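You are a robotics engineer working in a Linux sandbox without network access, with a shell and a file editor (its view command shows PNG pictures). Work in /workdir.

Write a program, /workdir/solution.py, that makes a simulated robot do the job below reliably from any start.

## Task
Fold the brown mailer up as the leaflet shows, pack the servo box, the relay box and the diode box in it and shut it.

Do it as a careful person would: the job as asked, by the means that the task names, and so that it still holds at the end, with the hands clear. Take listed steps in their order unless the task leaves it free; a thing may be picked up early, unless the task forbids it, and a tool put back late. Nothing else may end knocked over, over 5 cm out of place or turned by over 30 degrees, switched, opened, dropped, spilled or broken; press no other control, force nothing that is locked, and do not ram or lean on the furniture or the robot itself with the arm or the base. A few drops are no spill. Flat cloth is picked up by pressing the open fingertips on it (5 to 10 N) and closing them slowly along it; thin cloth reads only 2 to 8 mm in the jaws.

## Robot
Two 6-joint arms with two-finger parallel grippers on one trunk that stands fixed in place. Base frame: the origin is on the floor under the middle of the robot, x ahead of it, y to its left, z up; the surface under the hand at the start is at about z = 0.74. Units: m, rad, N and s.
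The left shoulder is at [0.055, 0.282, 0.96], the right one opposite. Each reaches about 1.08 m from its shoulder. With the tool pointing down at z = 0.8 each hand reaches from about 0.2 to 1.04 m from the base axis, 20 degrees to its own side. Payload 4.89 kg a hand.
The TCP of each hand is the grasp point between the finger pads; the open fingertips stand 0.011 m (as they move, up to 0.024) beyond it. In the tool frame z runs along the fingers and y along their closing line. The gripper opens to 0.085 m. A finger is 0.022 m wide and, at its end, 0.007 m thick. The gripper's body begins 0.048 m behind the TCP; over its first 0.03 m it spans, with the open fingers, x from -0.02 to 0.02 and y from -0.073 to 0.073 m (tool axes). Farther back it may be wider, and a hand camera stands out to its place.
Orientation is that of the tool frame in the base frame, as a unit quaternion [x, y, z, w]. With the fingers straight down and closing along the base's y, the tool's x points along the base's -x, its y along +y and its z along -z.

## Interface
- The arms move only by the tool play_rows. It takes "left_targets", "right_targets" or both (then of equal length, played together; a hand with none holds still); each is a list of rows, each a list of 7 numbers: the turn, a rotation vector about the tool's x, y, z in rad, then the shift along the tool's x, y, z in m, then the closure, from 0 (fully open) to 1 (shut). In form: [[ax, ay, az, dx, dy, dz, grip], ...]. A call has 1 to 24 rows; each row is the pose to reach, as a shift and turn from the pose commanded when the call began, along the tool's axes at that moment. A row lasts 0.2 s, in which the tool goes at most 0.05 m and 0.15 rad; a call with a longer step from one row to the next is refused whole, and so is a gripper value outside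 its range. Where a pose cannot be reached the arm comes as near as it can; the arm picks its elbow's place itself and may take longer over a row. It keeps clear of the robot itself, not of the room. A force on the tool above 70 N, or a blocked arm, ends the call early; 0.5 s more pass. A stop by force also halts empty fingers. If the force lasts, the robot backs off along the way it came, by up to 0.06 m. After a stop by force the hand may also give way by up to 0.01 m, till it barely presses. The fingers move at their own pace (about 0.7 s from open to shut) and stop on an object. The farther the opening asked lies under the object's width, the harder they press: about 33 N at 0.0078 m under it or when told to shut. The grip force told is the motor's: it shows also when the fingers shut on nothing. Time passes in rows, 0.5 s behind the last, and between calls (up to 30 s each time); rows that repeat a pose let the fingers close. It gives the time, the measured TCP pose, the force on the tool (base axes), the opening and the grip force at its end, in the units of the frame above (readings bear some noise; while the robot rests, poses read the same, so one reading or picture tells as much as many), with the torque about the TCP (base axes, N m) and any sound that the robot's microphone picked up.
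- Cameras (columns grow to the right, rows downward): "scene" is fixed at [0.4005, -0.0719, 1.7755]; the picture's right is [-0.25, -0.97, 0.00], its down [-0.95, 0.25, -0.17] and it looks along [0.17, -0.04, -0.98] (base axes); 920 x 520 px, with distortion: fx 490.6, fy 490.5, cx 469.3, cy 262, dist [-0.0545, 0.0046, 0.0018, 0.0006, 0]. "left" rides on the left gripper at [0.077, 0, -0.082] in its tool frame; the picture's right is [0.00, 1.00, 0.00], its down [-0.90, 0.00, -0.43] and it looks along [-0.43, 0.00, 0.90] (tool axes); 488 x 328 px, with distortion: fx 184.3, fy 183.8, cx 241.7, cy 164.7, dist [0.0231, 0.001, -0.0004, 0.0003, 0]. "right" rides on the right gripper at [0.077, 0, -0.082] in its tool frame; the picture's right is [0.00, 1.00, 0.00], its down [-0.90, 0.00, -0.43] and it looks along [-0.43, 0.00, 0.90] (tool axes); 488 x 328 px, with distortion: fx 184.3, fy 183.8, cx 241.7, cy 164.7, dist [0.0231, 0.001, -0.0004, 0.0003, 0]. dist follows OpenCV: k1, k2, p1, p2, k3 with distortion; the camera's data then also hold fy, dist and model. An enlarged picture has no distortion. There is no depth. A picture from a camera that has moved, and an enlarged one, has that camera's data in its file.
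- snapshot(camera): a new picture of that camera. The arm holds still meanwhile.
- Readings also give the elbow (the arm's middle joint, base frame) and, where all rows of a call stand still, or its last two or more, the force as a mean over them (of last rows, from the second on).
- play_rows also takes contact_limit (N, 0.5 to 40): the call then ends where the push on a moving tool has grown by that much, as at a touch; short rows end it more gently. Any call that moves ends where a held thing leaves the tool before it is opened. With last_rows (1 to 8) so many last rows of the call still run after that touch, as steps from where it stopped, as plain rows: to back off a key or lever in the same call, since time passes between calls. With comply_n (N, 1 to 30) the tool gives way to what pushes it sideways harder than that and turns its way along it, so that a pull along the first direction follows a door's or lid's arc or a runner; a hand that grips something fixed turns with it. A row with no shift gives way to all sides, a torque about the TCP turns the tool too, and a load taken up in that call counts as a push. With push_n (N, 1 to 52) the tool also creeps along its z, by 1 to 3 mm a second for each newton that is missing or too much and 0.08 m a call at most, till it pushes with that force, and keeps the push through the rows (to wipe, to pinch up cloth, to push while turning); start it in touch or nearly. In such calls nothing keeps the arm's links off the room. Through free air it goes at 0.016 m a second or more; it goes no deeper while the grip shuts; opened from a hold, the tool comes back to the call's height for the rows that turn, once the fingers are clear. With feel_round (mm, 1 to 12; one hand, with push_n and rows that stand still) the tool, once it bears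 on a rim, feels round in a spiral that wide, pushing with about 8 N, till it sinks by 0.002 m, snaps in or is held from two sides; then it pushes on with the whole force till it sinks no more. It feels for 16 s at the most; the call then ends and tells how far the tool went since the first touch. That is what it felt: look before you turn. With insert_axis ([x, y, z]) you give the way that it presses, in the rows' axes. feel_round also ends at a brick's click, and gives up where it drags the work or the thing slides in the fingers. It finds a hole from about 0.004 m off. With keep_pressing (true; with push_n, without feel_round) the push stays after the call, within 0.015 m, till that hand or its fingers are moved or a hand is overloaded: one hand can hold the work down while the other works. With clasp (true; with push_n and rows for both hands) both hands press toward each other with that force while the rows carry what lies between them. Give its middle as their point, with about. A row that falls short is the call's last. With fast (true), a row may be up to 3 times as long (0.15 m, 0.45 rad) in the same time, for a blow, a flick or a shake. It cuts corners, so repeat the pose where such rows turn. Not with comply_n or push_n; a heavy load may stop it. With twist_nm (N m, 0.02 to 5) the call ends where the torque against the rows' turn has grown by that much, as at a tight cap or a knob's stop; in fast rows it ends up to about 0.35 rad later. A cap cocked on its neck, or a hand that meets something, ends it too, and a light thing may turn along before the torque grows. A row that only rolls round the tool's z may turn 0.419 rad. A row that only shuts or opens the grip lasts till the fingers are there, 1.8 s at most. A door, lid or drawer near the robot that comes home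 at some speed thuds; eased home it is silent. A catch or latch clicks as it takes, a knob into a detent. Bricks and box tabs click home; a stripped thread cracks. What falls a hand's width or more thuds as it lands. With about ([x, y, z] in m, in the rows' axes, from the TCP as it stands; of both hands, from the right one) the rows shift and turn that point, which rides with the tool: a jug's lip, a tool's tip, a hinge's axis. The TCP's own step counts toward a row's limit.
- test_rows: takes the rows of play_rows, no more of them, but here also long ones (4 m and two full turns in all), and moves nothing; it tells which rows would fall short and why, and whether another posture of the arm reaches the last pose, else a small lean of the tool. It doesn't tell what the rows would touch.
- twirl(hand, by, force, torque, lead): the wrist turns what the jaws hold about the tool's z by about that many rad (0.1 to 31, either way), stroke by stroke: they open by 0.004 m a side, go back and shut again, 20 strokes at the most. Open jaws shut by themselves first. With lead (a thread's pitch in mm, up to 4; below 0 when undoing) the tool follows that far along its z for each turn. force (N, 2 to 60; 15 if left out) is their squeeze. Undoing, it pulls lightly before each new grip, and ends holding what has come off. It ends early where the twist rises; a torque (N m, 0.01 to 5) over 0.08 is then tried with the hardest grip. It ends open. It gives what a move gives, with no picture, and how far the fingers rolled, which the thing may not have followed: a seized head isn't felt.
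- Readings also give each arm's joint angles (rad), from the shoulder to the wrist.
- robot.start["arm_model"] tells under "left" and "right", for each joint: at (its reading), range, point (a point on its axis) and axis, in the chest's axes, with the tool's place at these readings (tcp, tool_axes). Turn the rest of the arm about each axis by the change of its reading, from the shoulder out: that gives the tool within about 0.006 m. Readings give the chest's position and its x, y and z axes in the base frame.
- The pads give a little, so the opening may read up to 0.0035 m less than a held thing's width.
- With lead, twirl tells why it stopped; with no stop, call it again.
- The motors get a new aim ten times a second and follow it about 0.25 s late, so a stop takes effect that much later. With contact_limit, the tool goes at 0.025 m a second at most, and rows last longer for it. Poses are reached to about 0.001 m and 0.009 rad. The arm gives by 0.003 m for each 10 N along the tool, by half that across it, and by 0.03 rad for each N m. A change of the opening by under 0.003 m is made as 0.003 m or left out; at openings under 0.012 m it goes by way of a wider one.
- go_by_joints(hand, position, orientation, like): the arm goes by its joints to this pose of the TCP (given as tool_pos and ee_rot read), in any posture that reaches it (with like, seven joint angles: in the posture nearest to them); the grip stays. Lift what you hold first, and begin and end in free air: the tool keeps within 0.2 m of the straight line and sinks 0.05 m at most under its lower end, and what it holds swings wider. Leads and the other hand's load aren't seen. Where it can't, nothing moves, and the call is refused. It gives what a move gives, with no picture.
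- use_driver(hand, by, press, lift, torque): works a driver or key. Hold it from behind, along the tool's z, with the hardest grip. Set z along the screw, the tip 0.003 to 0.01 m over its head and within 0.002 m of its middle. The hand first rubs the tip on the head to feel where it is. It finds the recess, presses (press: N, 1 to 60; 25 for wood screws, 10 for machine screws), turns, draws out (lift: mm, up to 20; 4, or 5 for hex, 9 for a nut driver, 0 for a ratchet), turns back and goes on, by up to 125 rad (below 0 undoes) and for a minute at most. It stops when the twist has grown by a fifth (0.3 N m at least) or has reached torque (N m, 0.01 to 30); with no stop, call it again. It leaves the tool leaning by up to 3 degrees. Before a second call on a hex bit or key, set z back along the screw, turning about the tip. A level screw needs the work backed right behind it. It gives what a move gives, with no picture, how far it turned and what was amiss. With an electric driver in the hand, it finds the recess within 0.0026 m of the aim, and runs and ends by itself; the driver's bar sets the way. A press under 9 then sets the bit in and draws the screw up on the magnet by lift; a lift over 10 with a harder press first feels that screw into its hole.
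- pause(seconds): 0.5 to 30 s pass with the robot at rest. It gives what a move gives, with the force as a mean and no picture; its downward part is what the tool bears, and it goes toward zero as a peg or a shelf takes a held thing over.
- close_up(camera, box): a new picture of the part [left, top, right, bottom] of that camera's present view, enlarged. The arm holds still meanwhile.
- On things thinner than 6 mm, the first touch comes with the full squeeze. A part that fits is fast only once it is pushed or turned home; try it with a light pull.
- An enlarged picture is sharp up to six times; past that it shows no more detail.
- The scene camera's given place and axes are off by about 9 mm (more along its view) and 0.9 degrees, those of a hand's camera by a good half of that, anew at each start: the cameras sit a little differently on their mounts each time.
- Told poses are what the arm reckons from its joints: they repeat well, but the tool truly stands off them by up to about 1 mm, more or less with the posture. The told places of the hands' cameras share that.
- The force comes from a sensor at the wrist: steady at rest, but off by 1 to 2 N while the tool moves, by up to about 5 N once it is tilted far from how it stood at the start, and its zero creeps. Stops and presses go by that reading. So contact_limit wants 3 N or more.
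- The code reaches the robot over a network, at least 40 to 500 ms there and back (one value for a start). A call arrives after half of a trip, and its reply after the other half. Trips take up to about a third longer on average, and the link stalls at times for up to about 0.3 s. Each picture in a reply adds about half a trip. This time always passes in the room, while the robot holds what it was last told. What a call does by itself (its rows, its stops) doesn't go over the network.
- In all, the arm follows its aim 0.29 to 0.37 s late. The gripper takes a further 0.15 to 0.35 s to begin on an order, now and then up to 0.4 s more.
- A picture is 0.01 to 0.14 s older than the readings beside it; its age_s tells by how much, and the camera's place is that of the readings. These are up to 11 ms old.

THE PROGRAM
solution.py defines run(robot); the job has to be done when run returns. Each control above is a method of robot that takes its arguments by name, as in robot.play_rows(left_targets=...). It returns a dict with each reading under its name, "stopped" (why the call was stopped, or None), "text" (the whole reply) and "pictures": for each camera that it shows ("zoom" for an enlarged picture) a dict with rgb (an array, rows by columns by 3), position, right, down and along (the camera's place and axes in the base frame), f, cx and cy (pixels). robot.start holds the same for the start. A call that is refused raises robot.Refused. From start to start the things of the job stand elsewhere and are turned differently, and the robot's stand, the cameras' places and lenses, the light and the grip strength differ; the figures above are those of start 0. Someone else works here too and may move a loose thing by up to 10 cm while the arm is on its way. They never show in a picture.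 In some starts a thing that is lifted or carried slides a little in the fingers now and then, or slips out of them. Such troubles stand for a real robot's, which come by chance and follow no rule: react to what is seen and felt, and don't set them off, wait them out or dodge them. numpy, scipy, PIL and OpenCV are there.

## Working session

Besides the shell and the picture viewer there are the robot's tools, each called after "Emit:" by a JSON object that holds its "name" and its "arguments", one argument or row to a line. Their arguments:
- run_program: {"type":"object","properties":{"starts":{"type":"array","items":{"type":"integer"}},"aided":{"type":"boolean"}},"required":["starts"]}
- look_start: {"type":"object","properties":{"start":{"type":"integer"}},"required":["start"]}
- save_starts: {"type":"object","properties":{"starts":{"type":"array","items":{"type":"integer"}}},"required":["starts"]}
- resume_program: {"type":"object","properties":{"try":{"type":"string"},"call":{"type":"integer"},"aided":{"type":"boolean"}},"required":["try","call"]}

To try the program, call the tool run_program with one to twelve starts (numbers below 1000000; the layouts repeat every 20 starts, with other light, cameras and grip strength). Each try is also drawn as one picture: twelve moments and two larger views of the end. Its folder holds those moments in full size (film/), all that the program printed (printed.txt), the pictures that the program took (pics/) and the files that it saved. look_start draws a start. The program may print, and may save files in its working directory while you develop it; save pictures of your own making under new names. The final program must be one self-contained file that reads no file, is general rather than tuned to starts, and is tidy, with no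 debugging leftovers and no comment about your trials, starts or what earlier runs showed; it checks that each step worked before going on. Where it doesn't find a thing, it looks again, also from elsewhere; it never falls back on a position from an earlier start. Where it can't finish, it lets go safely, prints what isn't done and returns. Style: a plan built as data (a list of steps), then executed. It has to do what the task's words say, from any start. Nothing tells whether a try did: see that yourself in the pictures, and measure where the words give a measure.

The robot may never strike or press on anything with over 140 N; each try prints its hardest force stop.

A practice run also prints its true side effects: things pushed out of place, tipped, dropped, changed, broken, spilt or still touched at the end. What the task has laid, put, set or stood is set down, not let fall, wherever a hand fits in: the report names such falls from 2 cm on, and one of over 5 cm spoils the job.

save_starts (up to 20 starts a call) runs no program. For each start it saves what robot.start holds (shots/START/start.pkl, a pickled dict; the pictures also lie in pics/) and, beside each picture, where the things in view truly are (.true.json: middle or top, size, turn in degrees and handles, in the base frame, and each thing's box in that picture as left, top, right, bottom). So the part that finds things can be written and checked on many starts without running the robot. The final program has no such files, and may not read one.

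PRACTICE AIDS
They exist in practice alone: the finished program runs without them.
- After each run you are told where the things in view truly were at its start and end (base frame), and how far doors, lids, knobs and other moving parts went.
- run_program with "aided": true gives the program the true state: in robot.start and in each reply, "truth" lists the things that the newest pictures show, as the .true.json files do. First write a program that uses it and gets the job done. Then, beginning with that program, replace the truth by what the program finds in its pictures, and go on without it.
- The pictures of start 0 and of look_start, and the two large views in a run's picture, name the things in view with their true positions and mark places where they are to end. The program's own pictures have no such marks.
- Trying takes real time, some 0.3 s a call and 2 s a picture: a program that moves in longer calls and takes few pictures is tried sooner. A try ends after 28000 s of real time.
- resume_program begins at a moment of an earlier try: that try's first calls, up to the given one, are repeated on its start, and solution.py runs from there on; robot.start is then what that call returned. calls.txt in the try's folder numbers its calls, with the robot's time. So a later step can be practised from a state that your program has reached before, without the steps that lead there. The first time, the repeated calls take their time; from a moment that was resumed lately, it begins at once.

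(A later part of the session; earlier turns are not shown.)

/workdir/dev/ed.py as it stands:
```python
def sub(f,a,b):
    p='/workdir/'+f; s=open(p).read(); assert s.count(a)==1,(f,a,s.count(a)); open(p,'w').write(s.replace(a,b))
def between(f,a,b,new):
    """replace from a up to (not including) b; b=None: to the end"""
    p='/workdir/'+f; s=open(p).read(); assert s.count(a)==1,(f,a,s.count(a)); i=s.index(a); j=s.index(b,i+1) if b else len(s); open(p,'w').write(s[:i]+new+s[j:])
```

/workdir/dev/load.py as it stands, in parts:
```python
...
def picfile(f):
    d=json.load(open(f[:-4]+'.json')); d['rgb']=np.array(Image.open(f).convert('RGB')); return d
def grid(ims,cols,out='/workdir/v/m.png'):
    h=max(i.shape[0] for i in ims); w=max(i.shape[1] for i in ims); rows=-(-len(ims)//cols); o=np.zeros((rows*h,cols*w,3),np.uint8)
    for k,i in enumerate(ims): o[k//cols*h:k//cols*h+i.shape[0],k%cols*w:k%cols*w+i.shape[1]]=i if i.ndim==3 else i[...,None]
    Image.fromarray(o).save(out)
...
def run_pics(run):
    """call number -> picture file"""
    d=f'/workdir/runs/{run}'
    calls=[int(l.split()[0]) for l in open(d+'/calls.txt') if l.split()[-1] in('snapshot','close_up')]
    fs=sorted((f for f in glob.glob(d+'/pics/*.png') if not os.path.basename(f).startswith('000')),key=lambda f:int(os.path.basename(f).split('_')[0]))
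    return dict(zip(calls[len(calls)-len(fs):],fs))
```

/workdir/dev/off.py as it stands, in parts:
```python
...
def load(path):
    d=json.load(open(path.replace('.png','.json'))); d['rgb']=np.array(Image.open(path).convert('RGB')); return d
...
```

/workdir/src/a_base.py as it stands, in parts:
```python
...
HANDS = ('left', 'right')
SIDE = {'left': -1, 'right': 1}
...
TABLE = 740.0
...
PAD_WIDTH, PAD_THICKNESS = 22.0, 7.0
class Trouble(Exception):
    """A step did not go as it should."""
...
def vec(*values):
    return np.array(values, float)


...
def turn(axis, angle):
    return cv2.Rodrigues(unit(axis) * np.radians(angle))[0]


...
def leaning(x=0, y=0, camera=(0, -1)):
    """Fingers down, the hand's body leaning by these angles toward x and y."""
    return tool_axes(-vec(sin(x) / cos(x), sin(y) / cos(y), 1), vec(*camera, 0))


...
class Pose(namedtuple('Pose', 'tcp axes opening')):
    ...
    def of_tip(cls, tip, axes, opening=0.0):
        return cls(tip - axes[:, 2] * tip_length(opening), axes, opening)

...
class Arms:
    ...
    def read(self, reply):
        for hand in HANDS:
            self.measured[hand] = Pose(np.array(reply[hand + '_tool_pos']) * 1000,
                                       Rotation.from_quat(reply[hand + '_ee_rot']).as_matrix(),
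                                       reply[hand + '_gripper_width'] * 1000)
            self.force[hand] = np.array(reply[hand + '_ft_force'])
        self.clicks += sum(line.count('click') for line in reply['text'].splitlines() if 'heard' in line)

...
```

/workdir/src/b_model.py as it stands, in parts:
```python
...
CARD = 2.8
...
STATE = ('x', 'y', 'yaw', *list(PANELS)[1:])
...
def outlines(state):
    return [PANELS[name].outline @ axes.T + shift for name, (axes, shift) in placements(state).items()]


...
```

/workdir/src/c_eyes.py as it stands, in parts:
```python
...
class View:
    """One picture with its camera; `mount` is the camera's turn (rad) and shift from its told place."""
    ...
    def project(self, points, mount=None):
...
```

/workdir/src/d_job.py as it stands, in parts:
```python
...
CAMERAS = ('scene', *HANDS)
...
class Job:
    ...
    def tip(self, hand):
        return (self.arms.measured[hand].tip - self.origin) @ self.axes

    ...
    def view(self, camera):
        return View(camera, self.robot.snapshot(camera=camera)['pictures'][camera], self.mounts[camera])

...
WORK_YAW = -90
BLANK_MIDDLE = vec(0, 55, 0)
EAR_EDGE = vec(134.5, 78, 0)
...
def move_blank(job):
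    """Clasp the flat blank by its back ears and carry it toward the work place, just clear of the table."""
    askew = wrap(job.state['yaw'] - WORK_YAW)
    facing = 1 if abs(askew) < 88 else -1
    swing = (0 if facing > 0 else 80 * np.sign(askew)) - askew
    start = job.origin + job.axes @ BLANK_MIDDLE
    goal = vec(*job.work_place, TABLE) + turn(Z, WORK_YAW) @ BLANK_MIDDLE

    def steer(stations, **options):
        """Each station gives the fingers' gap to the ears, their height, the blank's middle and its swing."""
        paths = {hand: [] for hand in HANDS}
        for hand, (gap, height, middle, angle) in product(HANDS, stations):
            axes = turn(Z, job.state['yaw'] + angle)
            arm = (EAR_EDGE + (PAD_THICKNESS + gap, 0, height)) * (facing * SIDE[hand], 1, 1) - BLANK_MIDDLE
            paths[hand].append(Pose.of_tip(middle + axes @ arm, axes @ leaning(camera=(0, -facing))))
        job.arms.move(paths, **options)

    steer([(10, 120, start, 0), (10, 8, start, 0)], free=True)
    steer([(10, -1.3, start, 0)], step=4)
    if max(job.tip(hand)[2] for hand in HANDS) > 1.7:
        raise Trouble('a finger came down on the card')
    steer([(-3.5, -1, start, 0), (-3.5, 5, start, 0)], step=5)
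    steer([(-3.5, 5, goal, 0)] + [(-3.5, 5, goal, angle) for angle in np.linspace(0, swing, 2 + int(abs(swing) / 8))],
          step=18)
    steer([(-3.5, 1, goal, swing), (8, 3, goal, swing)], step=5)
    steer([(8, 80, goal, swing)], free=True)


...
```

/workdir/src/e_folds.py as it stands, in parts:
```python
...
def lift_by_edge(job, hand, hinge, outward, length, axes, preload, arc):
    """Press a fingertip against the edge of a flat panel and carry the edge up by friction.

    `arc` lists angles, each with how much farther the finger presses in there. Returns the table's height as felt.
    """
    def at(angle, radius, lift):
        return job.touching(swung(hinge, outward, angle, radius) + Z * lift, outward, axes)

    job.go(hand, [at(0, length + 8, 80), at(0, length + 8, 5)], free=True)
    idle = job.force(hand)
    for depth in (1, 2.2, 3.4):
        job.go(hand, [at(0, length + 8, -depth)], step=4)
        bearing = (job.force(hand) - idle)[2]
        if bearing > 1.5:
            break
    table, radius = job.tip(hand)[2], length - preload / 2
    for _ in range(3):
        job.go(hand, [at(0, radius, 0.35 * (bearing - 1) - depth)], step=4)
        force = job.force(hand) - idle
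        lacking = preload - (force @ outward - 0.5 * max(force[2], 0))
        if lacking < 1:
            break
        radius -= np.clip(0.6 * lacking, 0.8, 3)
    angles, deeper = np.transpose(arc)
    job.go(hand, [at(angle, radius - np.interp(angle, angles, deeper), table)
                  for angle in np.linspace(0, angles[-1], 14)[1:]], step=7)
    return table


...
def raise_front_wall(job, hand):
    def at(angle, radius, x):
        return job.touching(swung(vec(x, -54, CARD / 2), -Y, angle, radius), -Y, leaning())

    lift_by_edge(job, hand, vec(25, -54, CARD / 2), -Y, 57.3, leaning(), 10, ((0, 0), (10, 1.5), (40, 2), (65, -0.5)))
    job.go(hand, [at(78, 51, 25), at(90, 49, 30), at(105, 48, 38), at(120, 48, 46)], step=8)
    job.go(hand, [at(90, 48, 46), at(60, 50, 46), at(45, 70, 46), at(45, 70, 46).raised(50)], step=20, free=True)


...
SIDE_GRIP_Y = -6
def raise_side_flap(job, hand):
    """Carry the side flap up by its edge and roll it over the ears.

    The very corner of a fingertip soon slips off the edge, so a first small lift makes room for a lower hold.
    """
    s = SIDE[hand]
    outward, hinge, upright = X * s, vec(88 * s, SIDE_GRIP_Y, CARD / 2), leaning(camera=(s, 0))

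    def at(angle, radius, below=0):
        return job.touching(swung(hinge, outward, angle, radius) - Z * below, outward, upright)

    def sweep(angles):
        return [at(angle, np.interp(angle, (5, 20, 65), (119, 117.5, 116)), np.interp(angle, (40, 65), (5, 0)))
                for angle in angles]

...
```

```bash
cd /workdir && python3 - <<'E'
exec(open('dev/ed.py').read())
sub('src/d_job.py',"paths[hand].append(Pose.of_tip(middle + axes @ arm, axes @ leaning(camera=(0, -facing))))","paths[hand].append(Pose.of_tip(middle + axes @ arm, axes @ leaning(-3 * s, 0, (0, -facing))))")
sub('src/d_job.py',"""            axes = turn(Z, job.state['yaw'] + angle)
            arm = (EAR_EDGE + (PAD_THICKNESS + gap, 0, height)) * (facing * SIDE[hand], 1, 1) - BLANK_MIDDLE""","""            s, axes = facing * SIDE[hand], turn(Z, job.state['yaw'] + angle)
            arm = (EAR_EDGE + (PAD_THICKNESS + gap, 0, height + level[hand])) * (s, 1, 1) - BLANK_MIDDLE""")
between('src/d_job.py',"    steer([(10, 120, start, 0), (10, 8, start, 0)], free=True)","    steer([(-3.5, 5, goal, 0)]","""    steer([(7, 120, start, 0), (7, 6, start, 0)], free=True)
    steer([(7, -1, start, 0)], step=3)
    level.update({hand: job.tip(hand)[2] for hand in HANDS})
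    if max(level.values()) > 2:
        raise Trouble('a finger came down on the card')
    steer([(5, 0, start, 0), (-3.5, 0, start, 0), (-3.5, 5, start, 0)], step=5)
""")
sub('src/d_job.py',"    goal = vec(*job.work_place, TABLE) + turn(Z, WORK_YAW) @ BLANK_MIDDLE\n","    goal = vec(*job.work_place, TABLE) + turn(Z, WORK_YAW) @ BLANK_MIDDLE\n    level = dict.fromkeys(HANDS, 0)\n")
sub('src/e_folds.py',"    table, radius = job.tip(hand)[2], length - preload / 2\n","    table, radius = (job.arms.measured[hand].tip - at(0, length, 0).tip)[2], length - preload / 2\n")
sub('src/e_folds.py',"-Y, 57.3, leaning(), 10,","-Y, 57.3, leaning(0, 3), 10,")
sub('src/e_folds.py',"vec(88 * s, SIDE_GRIP_Y, CARD / 2), leaning(camera=(s, 0))","vec(88 * s, SIDE_GRIP_Y, CARD / 2), leaning(-4 * s, 0, (s, 0))")
E
cat > dev/data.py <<'E'
def looks(run):
    d=pickle.load(open(f'/workdir/runs/{run}/data.pkl','rb')); P=run_pics(run)
    for L in d['looks']:
        if L['tag']=='look' and L['truth']:
            c=L['call']; L['views']=lambda L=L,c=c:[View(cam,picfile(P[c-2+i]),L['mounts'][cam].copy()) for i,cam in enumerate(CAMERAS)]
            yield L
SHORT = {n: ''.join(w[0] for w in n.split()).upper() for n in STATE[3:]}
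SHORT.update({'lid': 'LID', 'left wing': 'LLW', 'right wing': 'RLW'})
def show(st): return f"({st['x']:.1f},{st['y']:.1f},{st['yaw']:.1f}) " + ' '.join(f"{SHORT[n]}={st[n]:.0f}" for n in STATE[3:] if abs(st[n]) >= 2.5)
def crop(view,st,size=300,half=None):
    p=view.project(np.vstack(outlines(st))); h,w=view.hue.shape; p=np.clip(p,0,(w,h)); c=(p.min(0)+p.max(0))/2; r=half or (p.max(0)-p.min(0)).max()/2+10; k=size/2/r
    return np.array([[k,0,size/2-k*c[0]],[0,k,size/2-k*c[1]]])
E
python3 - <<'E'
exec(open('/workdir/dev/load.py').read()); exec(open('/workdir/dev/data.py').read())
Ls=list(looks('041_start12'))
for i,L in enumerate(Ls): print(i,L['call'],{SHORT[k]:v for k,v in dict(L['creases']).items()},show(L['truth'][0]))
ims=[]
for i in (7,9,10,19,22,26,27):
    if i>=len(Ls): continue
    L=Ls[i]; st=L['truth'][0]
    for v in L['views']():
        M=crop(v,st,270); ims.append(cv2.warpAffine(np.clip(v.rgb*200,0,255).astype(np.uint8),M,(270,270),flags=cv2.INTER_CUBIC))
grid(ims[0::3]+ims[1::3]+ims[2::3],len(ims)//3)
E
```

```text
0 101 {} (501.0,-0.0,-90.0) 
1 111 {'FW': 60} (504.8,-0.6,-89.5) FW=57
2 118 {} (503.2,-0.4,-89.6) FW=57
3 127 {'BW': 18, 'FW': 90} (504.0,-0.7,-89.5) FW=89 BW=18
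4 135 {'BW': 18, 'FW': 60} (504.0,-0.7,-89.7) FW=57 BW=18
5 143 {'BW': 63} (503.8,-0.6,-89.8) FW=57 BW=63
6 154 {'BW': 88} (503.8,-0.6,-89.8) FW=57 BW=87 LBE=-20
7 166 {'FW': 90} (508.9,0.1,-88.4) FW=90 BW=86 LFE=-33 LBE=-20 RFE=-33
8 174 {'RBE': 82} (508.9,0.1,-88.4) FW=90 BW=77 LFE=-33 LBE=-20 RFE=-33 RBE=82
9 181 {'RFE': 82} (508.9,0.4,-88.4) FW=83 BW=77 LFE=-33 LBE=-20 RFE=85 RBE=82
10 188 {} (509.0,0.2,-88.5) FW=83 BW=77 LFE=-33 LBE=-20 RFE=85 RBE=86
11 196 {'LBE': 82} (509.0,0.2,-88.5) FW=83 BW=77 LFE=-33 LBE=82 RFE=85 RBE=86
12 203 {'LFE': 82} (509.0,0.2,-88.5) FW=83 BW=77 LFE=86 LBE=82 RFE=85 RBE=86
13 213 {'FW': 88, 'BW': 88} (513.1,-0.9,-89.7) FW=90 BW=87 LFE=86 LBE=82 RFE=85 RBE=86
14 223 {'LOW': 14} (512.9,-1.7,-89.6) FW=90 BW=87 LFE=86 LBE=82 LOW=14 RFE=85 RBE=86
15 238 {'LOW': 90, 'LWT': 80, 'LIW': 100} (512.0,-1.7,-89.3) FW=89 BW=88 LFE=90 LBE=82 LOW=90 LWT=80 LIW=100 RFE=85 RBE=86
16 245 {} (512.1,-2.0,-89.1) FW=89 BW=88 LFE=90 LBE=90 LOW=90 LWT=80 LIW=100 RFE=85 RBE=86
17 255 {'ROW': 14} (513.1,-2.0,-89.1) FW=89 BW=88 LFE=90 LBE=90 LOW=90 LWT=80 LIW=100 RFE=85 RBE=86 ROW=14
18 270 {'ROW': 90, 'RWT': 80, 'RIW': 100} (513.9,-2.5,-89.1) FW=89 BW=89 LFE=90 LBE=90 LOW=90 LWT=80 LIW=99 RFE=85 RBE=86 ROW=90 RWT=80 RIW=100
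19 278 {'LID': -23, 'TF': 52} (514.1,-3.0,-89.1) FW=89 BW=89 LID=-22 TF=52 LFE=90 LBE=90 LOW=90 LWT=80 LIW=99 RFE=85 RBE=86 ROW=90 RWT=80 RIW=100
20 286 {} (514.0,-5.0,-88.8) FW=89 BW=89 LID=-21 TF=52 LFE=90 LBE=90 LOW=90 LWT=80 LIW=99 RFE=85 RBE=86 ROW=90 RWT=80 RIW=100
21 333 {} (516.2,-6.4,-88.4) FW=90 BW=89 LID=-21 TF=52 LFE=90 LBE=90 LOW=90 LWT=80 LIW=99 RFE=90 RBE=86 ROW=90 RWT=80 RIW=100
22 367 {'RLW': 93} (518.8,-13.0,-87.8) FW=90 BW=90 LID=-20 TF=52 LFE=90 LBE=90 LOW=90 LWT=80 LIW=99 RFE=90 RBE=86 ROW=90 RWT=80 RIW=99 RLW=93
23 374 {} (518.8,-13.0,-87.8) FW=90 BW=90 LID=-20 TF=49 LFE=90 LBE=90 LOW=90 LWT=80 LIW=99 RFE=90 RBE=86 ROW=90 RWT=80 RIW=99 RLW=93
24 388 {'LLW': 93} (520.0,-11.6,-88.2) FW=90 BW=90 LID=-20 TF=49 LFE=90 LBE=90 LOW=90 LWT=80 LIW=99 LLW=92 RFE=90 RBE=86 ROW=90 RWT=80 RIW=99 RLW=93
25 396 {} (520.1,-11.5,-88.2) FW=90 BW=90 LID=-20 TF=49 LFE=90 LBE=90 LOW=90 LWT=80 LIW=99 LLW=92 RFE=90 RBE=86 ROW=90 RWT=80 RIW=99 RLW=93
26 408 {'LID': 90, 'TF': 89} (521.0,-10.6,-88.2) FW=90 BW=90 LID=91 TF=89 LFE=90 LBE=90 LOW=90 LWT=80 LIW=99 LLW=92 RFE=90 RBE=86 ROW=90 RWT=80 RIW=99 RLW=93
```

View /workdir/v/m.png

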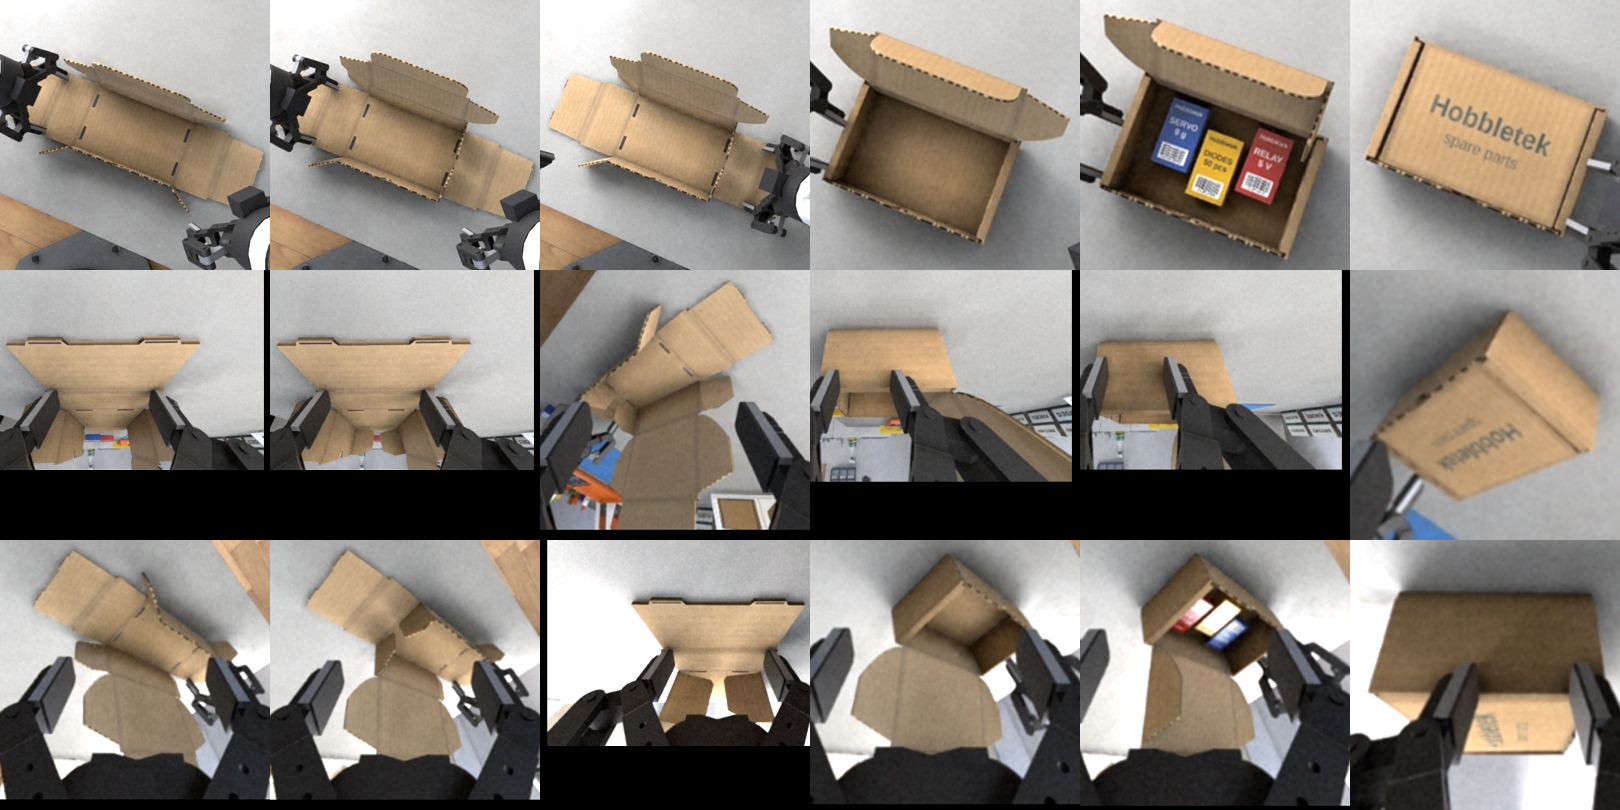

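```bash
cd /workdir; wc -l src/*; cat src/a_base.py src/b_model.py
```

```text
  181 src/a_base.py
   63 src/b_model.py
  256 src/c_eyes.py
  359 src/d_job.py
  323 src/e_folds.py
  121 src/f_plan.py
 1303 total
"""Fold a roll-end mailer, pack three small boxes in it and shut it.

Lengths are in mm and angles in degrees. The mailer's frame lies on the table under the middle
of its floor: x runs to its right side, y toward its lid, z up. Folded card springs back, so
each crease is folded well past the angle at which it is to rest. One hand works while the
other holds the mailer down.
"""
import re
from collections import namedtuple
from contextlib import suppress
from functools import partial
from itertools import product

import cv2
import numpy as np
from scipy import ndimage
from scipy.spatial.distance import cdist
from scipy.spatial.transform import Rotation

X, Y, Z = np.eye(3)
HANDS = ('left', 'right')
SIDE = {'left': -1, 'right': 1}
OTHER = {'left': 'right', 'right': 'left'}
TABLE = 740.0
OPEN = 85.0
PAD_WIDTH, PAD_THICKNESS = 22.0, 7.0


class Trouble(Exception):
    """A step did not go as it should."""


# ---------------------------------------------------------------- geometry

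def vec(*values):
    return np.array(values, float)


def sin(angle):
    return np.sin(np.radians(angle))


def cos(angle):
    return np.cos(np.radians(angle))


def wrap(angle, period=360):
    return (angle + period / 2) % period - period / 2


def unit(v):
    return v / np.linalg.norm(v)


def turn(axis, angle):
    return cv2.Rodrigues(unit(axis) * np.radians(angle))[0]


def tool_axes(along, camera):
    """The tool's axes with the fingers pointing `along` and its camera toward `camera`."""
    z = unit(along)
    x = unit(camera - z * (camera @ z))
    return np.c_[x, np.cross(z, x), z]


def leaning(x=0, y=0, camera=(0, -1)):
    """Fingers down, the hand's body leaning by these angles toward x and y."""
    return tool_axes(-vec(sin(x) / cos(x), sin(y) / cos(y), 1), vec(*camera, 0))


def tip_length(opening):
    """How far the fingertips stand beyond the TCP."""
    return np.sqrt(57.2 ** 2 - (opening / 2 - 6.2) ** 2) - 32.9


class Pose(namedtuple('Pose', 'tcp axes opening')):
    @classmethod
    def of_tip(cls, tip, axes, opening=0.0):
        return cls(tip - axes[:, 2] * tip_length(opening), axes, opening)

    @property
    def tip(self):
        return self.tcp + self.axes[:, 2] * tip_length(min(self.opening, OPEN))

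    def shifted(self, shift):
        return self._replace(tcp=self.tcp + shift)

    def raised(self, height):
        return self.shifted(Z * height)

    def opened(self, opening):
        return self._replace(opening=opening)

    def turn_to(self, goal):
        return Rotation.from_matrix(self.axes.T @ goal.axes).as_rotvec()

    def toward(self, goal, part):
        return Pose(self.tcp + (goal.tcp - self.tcp) * part,
                    self.axes @ cv2.Rodrigues(self.turn_to(goal) * part)[0],
                    self.opening + (goal.opening - self.opening) * part)


DOWN = leaning(camera=(-1, 0))


# ---------------------------------------------------------------- arms

class Arms:
    """Plays paths of base-frame poses and keeps track of what is commanded and measured."""

    ROWS, TURN = 24, 0.145

    def __init__(self, robot):
        self.robot = robot
        self.measured, self.force = {}, {}
        self.clicks = 0
        self.read(robot.start)
        self.aim = {hand: pose.opened(min(pose.opening, OPEN)) for hand, pose in self.measured.items()}

    def read(self, reply):
        for hand in HANDS:
            self.measured[hand] = Pose(np.array(reply[hand + '_tool_pos']) * 1000,
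                                       Rotation.from_quat(reply[hand + '_ee_rot']).as_matrix(),
                                       reply[hand + '_gripper_width'] * 1000)
            self.force[hand] = np.array(reply[hand + '_ft_force'])
        self.clicks += sum(line.count('click') for line in reply['text'].splitlines() if 'heard' in line)

    def resync(self, hand):
        self.aim[hand] = self.measured[hand].opened(self.aim[hand].opening)

    def rows_through(self, paths, step):
        """Cut the paths into rows of at most `step`; each row holds a pose for each hand."""
        rows, here = [], {hand: self.aim[hand] for hand in paths}
        for goals in zip(*paths.values()):
            goals = dict(zip(paths, goals))
            count = max(int(np.ceil(max(1, np.linalg.norm(goal.tcp - here[hand].tcp) / step,
                                        np.linalg.norm(here[hand].turn_to(goal)) / self.TURN)))
                        for hand, goal in goals.items())
            rows += [{hand: here[hand].toward(goals[hand], (i + 1) / count) for hand in paths}
                     for i in range(count)]
            here = goals
        return rows

    def target(self, hand, pose):
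        aim = self.aim[hand]
        shift = aim.axes.T @ (pose.tcp - aim.tcp) / 1000
        return [float(v) for v in (*aim.turn_to(pose), *shift, np.clip(1 - pose.opening / OPEN, 0, 1))]

    def move(self, paths, step=45, free=False, carrying=False, **options):
        """Follow a list of poses with each given hand; `free` says that they end in free air.

        Returns whether the move ended at a touch that `contact_limit` asked for.
        """
        rows, restarts = self.rows_through(paths, step), 0
        while rows:
            played, rows = rows[:self.ROWS], rows[self.ROWS:]
            targets = {hand + '_targets': [self.target(hand, row[hand]) for row in played] for hand in paths}
            reply = self.robot.play_rows(**targets, **options)
            self.read(reply)
            self.aim.update(played[-1])
            short = re.search(r'out of reach.*?row (\d+)', reply['text'])
            stopped = reply['stopped'] or short and short[0]
            if not stopped:
                continue
            for hand in paths:
                self.resync(hand)
            let_go = 'left the tool' in stopped
            if 'contact_limit' in options and not (let_go or short):
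                return True
            restarts += 1
            if restarts > 4 or not (short or let_go and not carrying):
                raise Trouble(stopped)
            rest = played[int(re.search(r'row (\d+)', stopped)[1]) - let_go:] + rows
            rows = self.rows_through({hand: [row[hand] for row in rest] for hand in paths}, step)
        for hand, path in paths.items():
            if free or 'push_n' in options:
                self.resync(hand)
            miss = np.linalg.norm(self.measured[hand].tcp - path[-1].tcp)
            if miss > 30:
                raise Trouble(f'the {hand} arm fell {miss:.0f} mm short')
        return False


# ---------------------------------------------------------------- the mailer

CARD = 2.8
WALL_TOP = 61.2
LID_HINGE = vec(0, 55, 59.4)
LID_DEPTH = 104.6
Panel = namedtuple('Panel', 'parent hinge axis outline')


def make_panels():
    """The panels of the flat blank, parents first."""
    def panel(parent, hinge, outward, outline):
        outline = np.array([(x, y, CARD / 2) for x, y in outline], float)
        return Panel(parent, vec(*hinge, CARD / 2), np.cross(vec(*outward, 0), Z), outline)

    def symmetric(half):
        return half + [(-x, y) for x, y in reversed(half)]

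    panels = {
        'floor': panel(None, (0, 0), (0, 1), symmetric([(88, -54), (88, 54)])),
        'front wall': panel('floor', (0, -54), (0, -1),
                            symmetric([(4, -102), (10, -111.3), (85, -111.3), (85, -54)])),
        'back wall': panel('floor', (0, 54), (0, 1), symmetric([(85, 54), (85, 112)])),
        'lid': panel('back wall', (0, 112), (0, 1), symmetric([(77, 112), (77, 216.6)])),
        'tuck flap': panel('lid', (0, 216.6), (0, 1),
                           symmetric([(72.5, 216.6), (72.5, 250), (66, 262), (52, 267.8)])),
    }
    ear = [(85, 57), (134.5, 57), (134.5, 95.5), (110, 109.7), (85, 110.6)]
    for hand, s in SIDE.items():
        for name, parent, hinge, outline in (
                ('front ear', 'front wall', 85, [(x, -y) for x, y in ear]),
                ('back ear', 'back wall', 85, ear),
                ('outer wall', 'floor', 88, [(88, -55.5), (146.4, -55.5), (146.4, 55.5), (88, 55.5)]),
                ('wall top', hand + ' outer wall', 146.4, [(146.4, -52), (153.3, -52), (153.3, 52), (146.4, 52)]),
                ('inner wall', hand + ' wall top', 153.3, [(153.3, -51), (209.3, -48), (209.3, 48), (153.3, 51)]),
                ('wing', 'lid', 77, [(77, 114), (85, 114.5), (100, 124), (115, 142), (126, 160), (126, 194),
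                                     (77, 210)])):
            panels[f'{hand} {name}'] = panel(parent, (s * hinge, 0), (s, 0), [(s * x, y) for x, y in outline])
    return panels


PANELS = make_panels()
STATE = ('x', 'y', 'yaw', *list(PANELS)[1:])


def placements(state):
    """For each panel, the turn and shift that take it from the flat blank to the base frame."""
    placed = {'floor': (turn(Z, state['yaw']), vec(state['x'], state['y'], TABLE))}
    for name, panel in list(PANELS.items())[1:]:
        axes, shift = placed[panel.parent]
        fold = turn(panel.axis, state[name])
        placed[name] = axes @ fold, shift + axes @ (panel.hinge - fold @ panel.hinge)
    return placed


def outlines(state):
    return [PANELS[name].outline @ axes.T + shift for name, (axes, shift) in placements(state).items()]


def flat_blank(x, y, yaw):
    return {**dict.fromkeys(STATE, 0.0), 'x': x, 'y': y, 'yaw': yaw}
```

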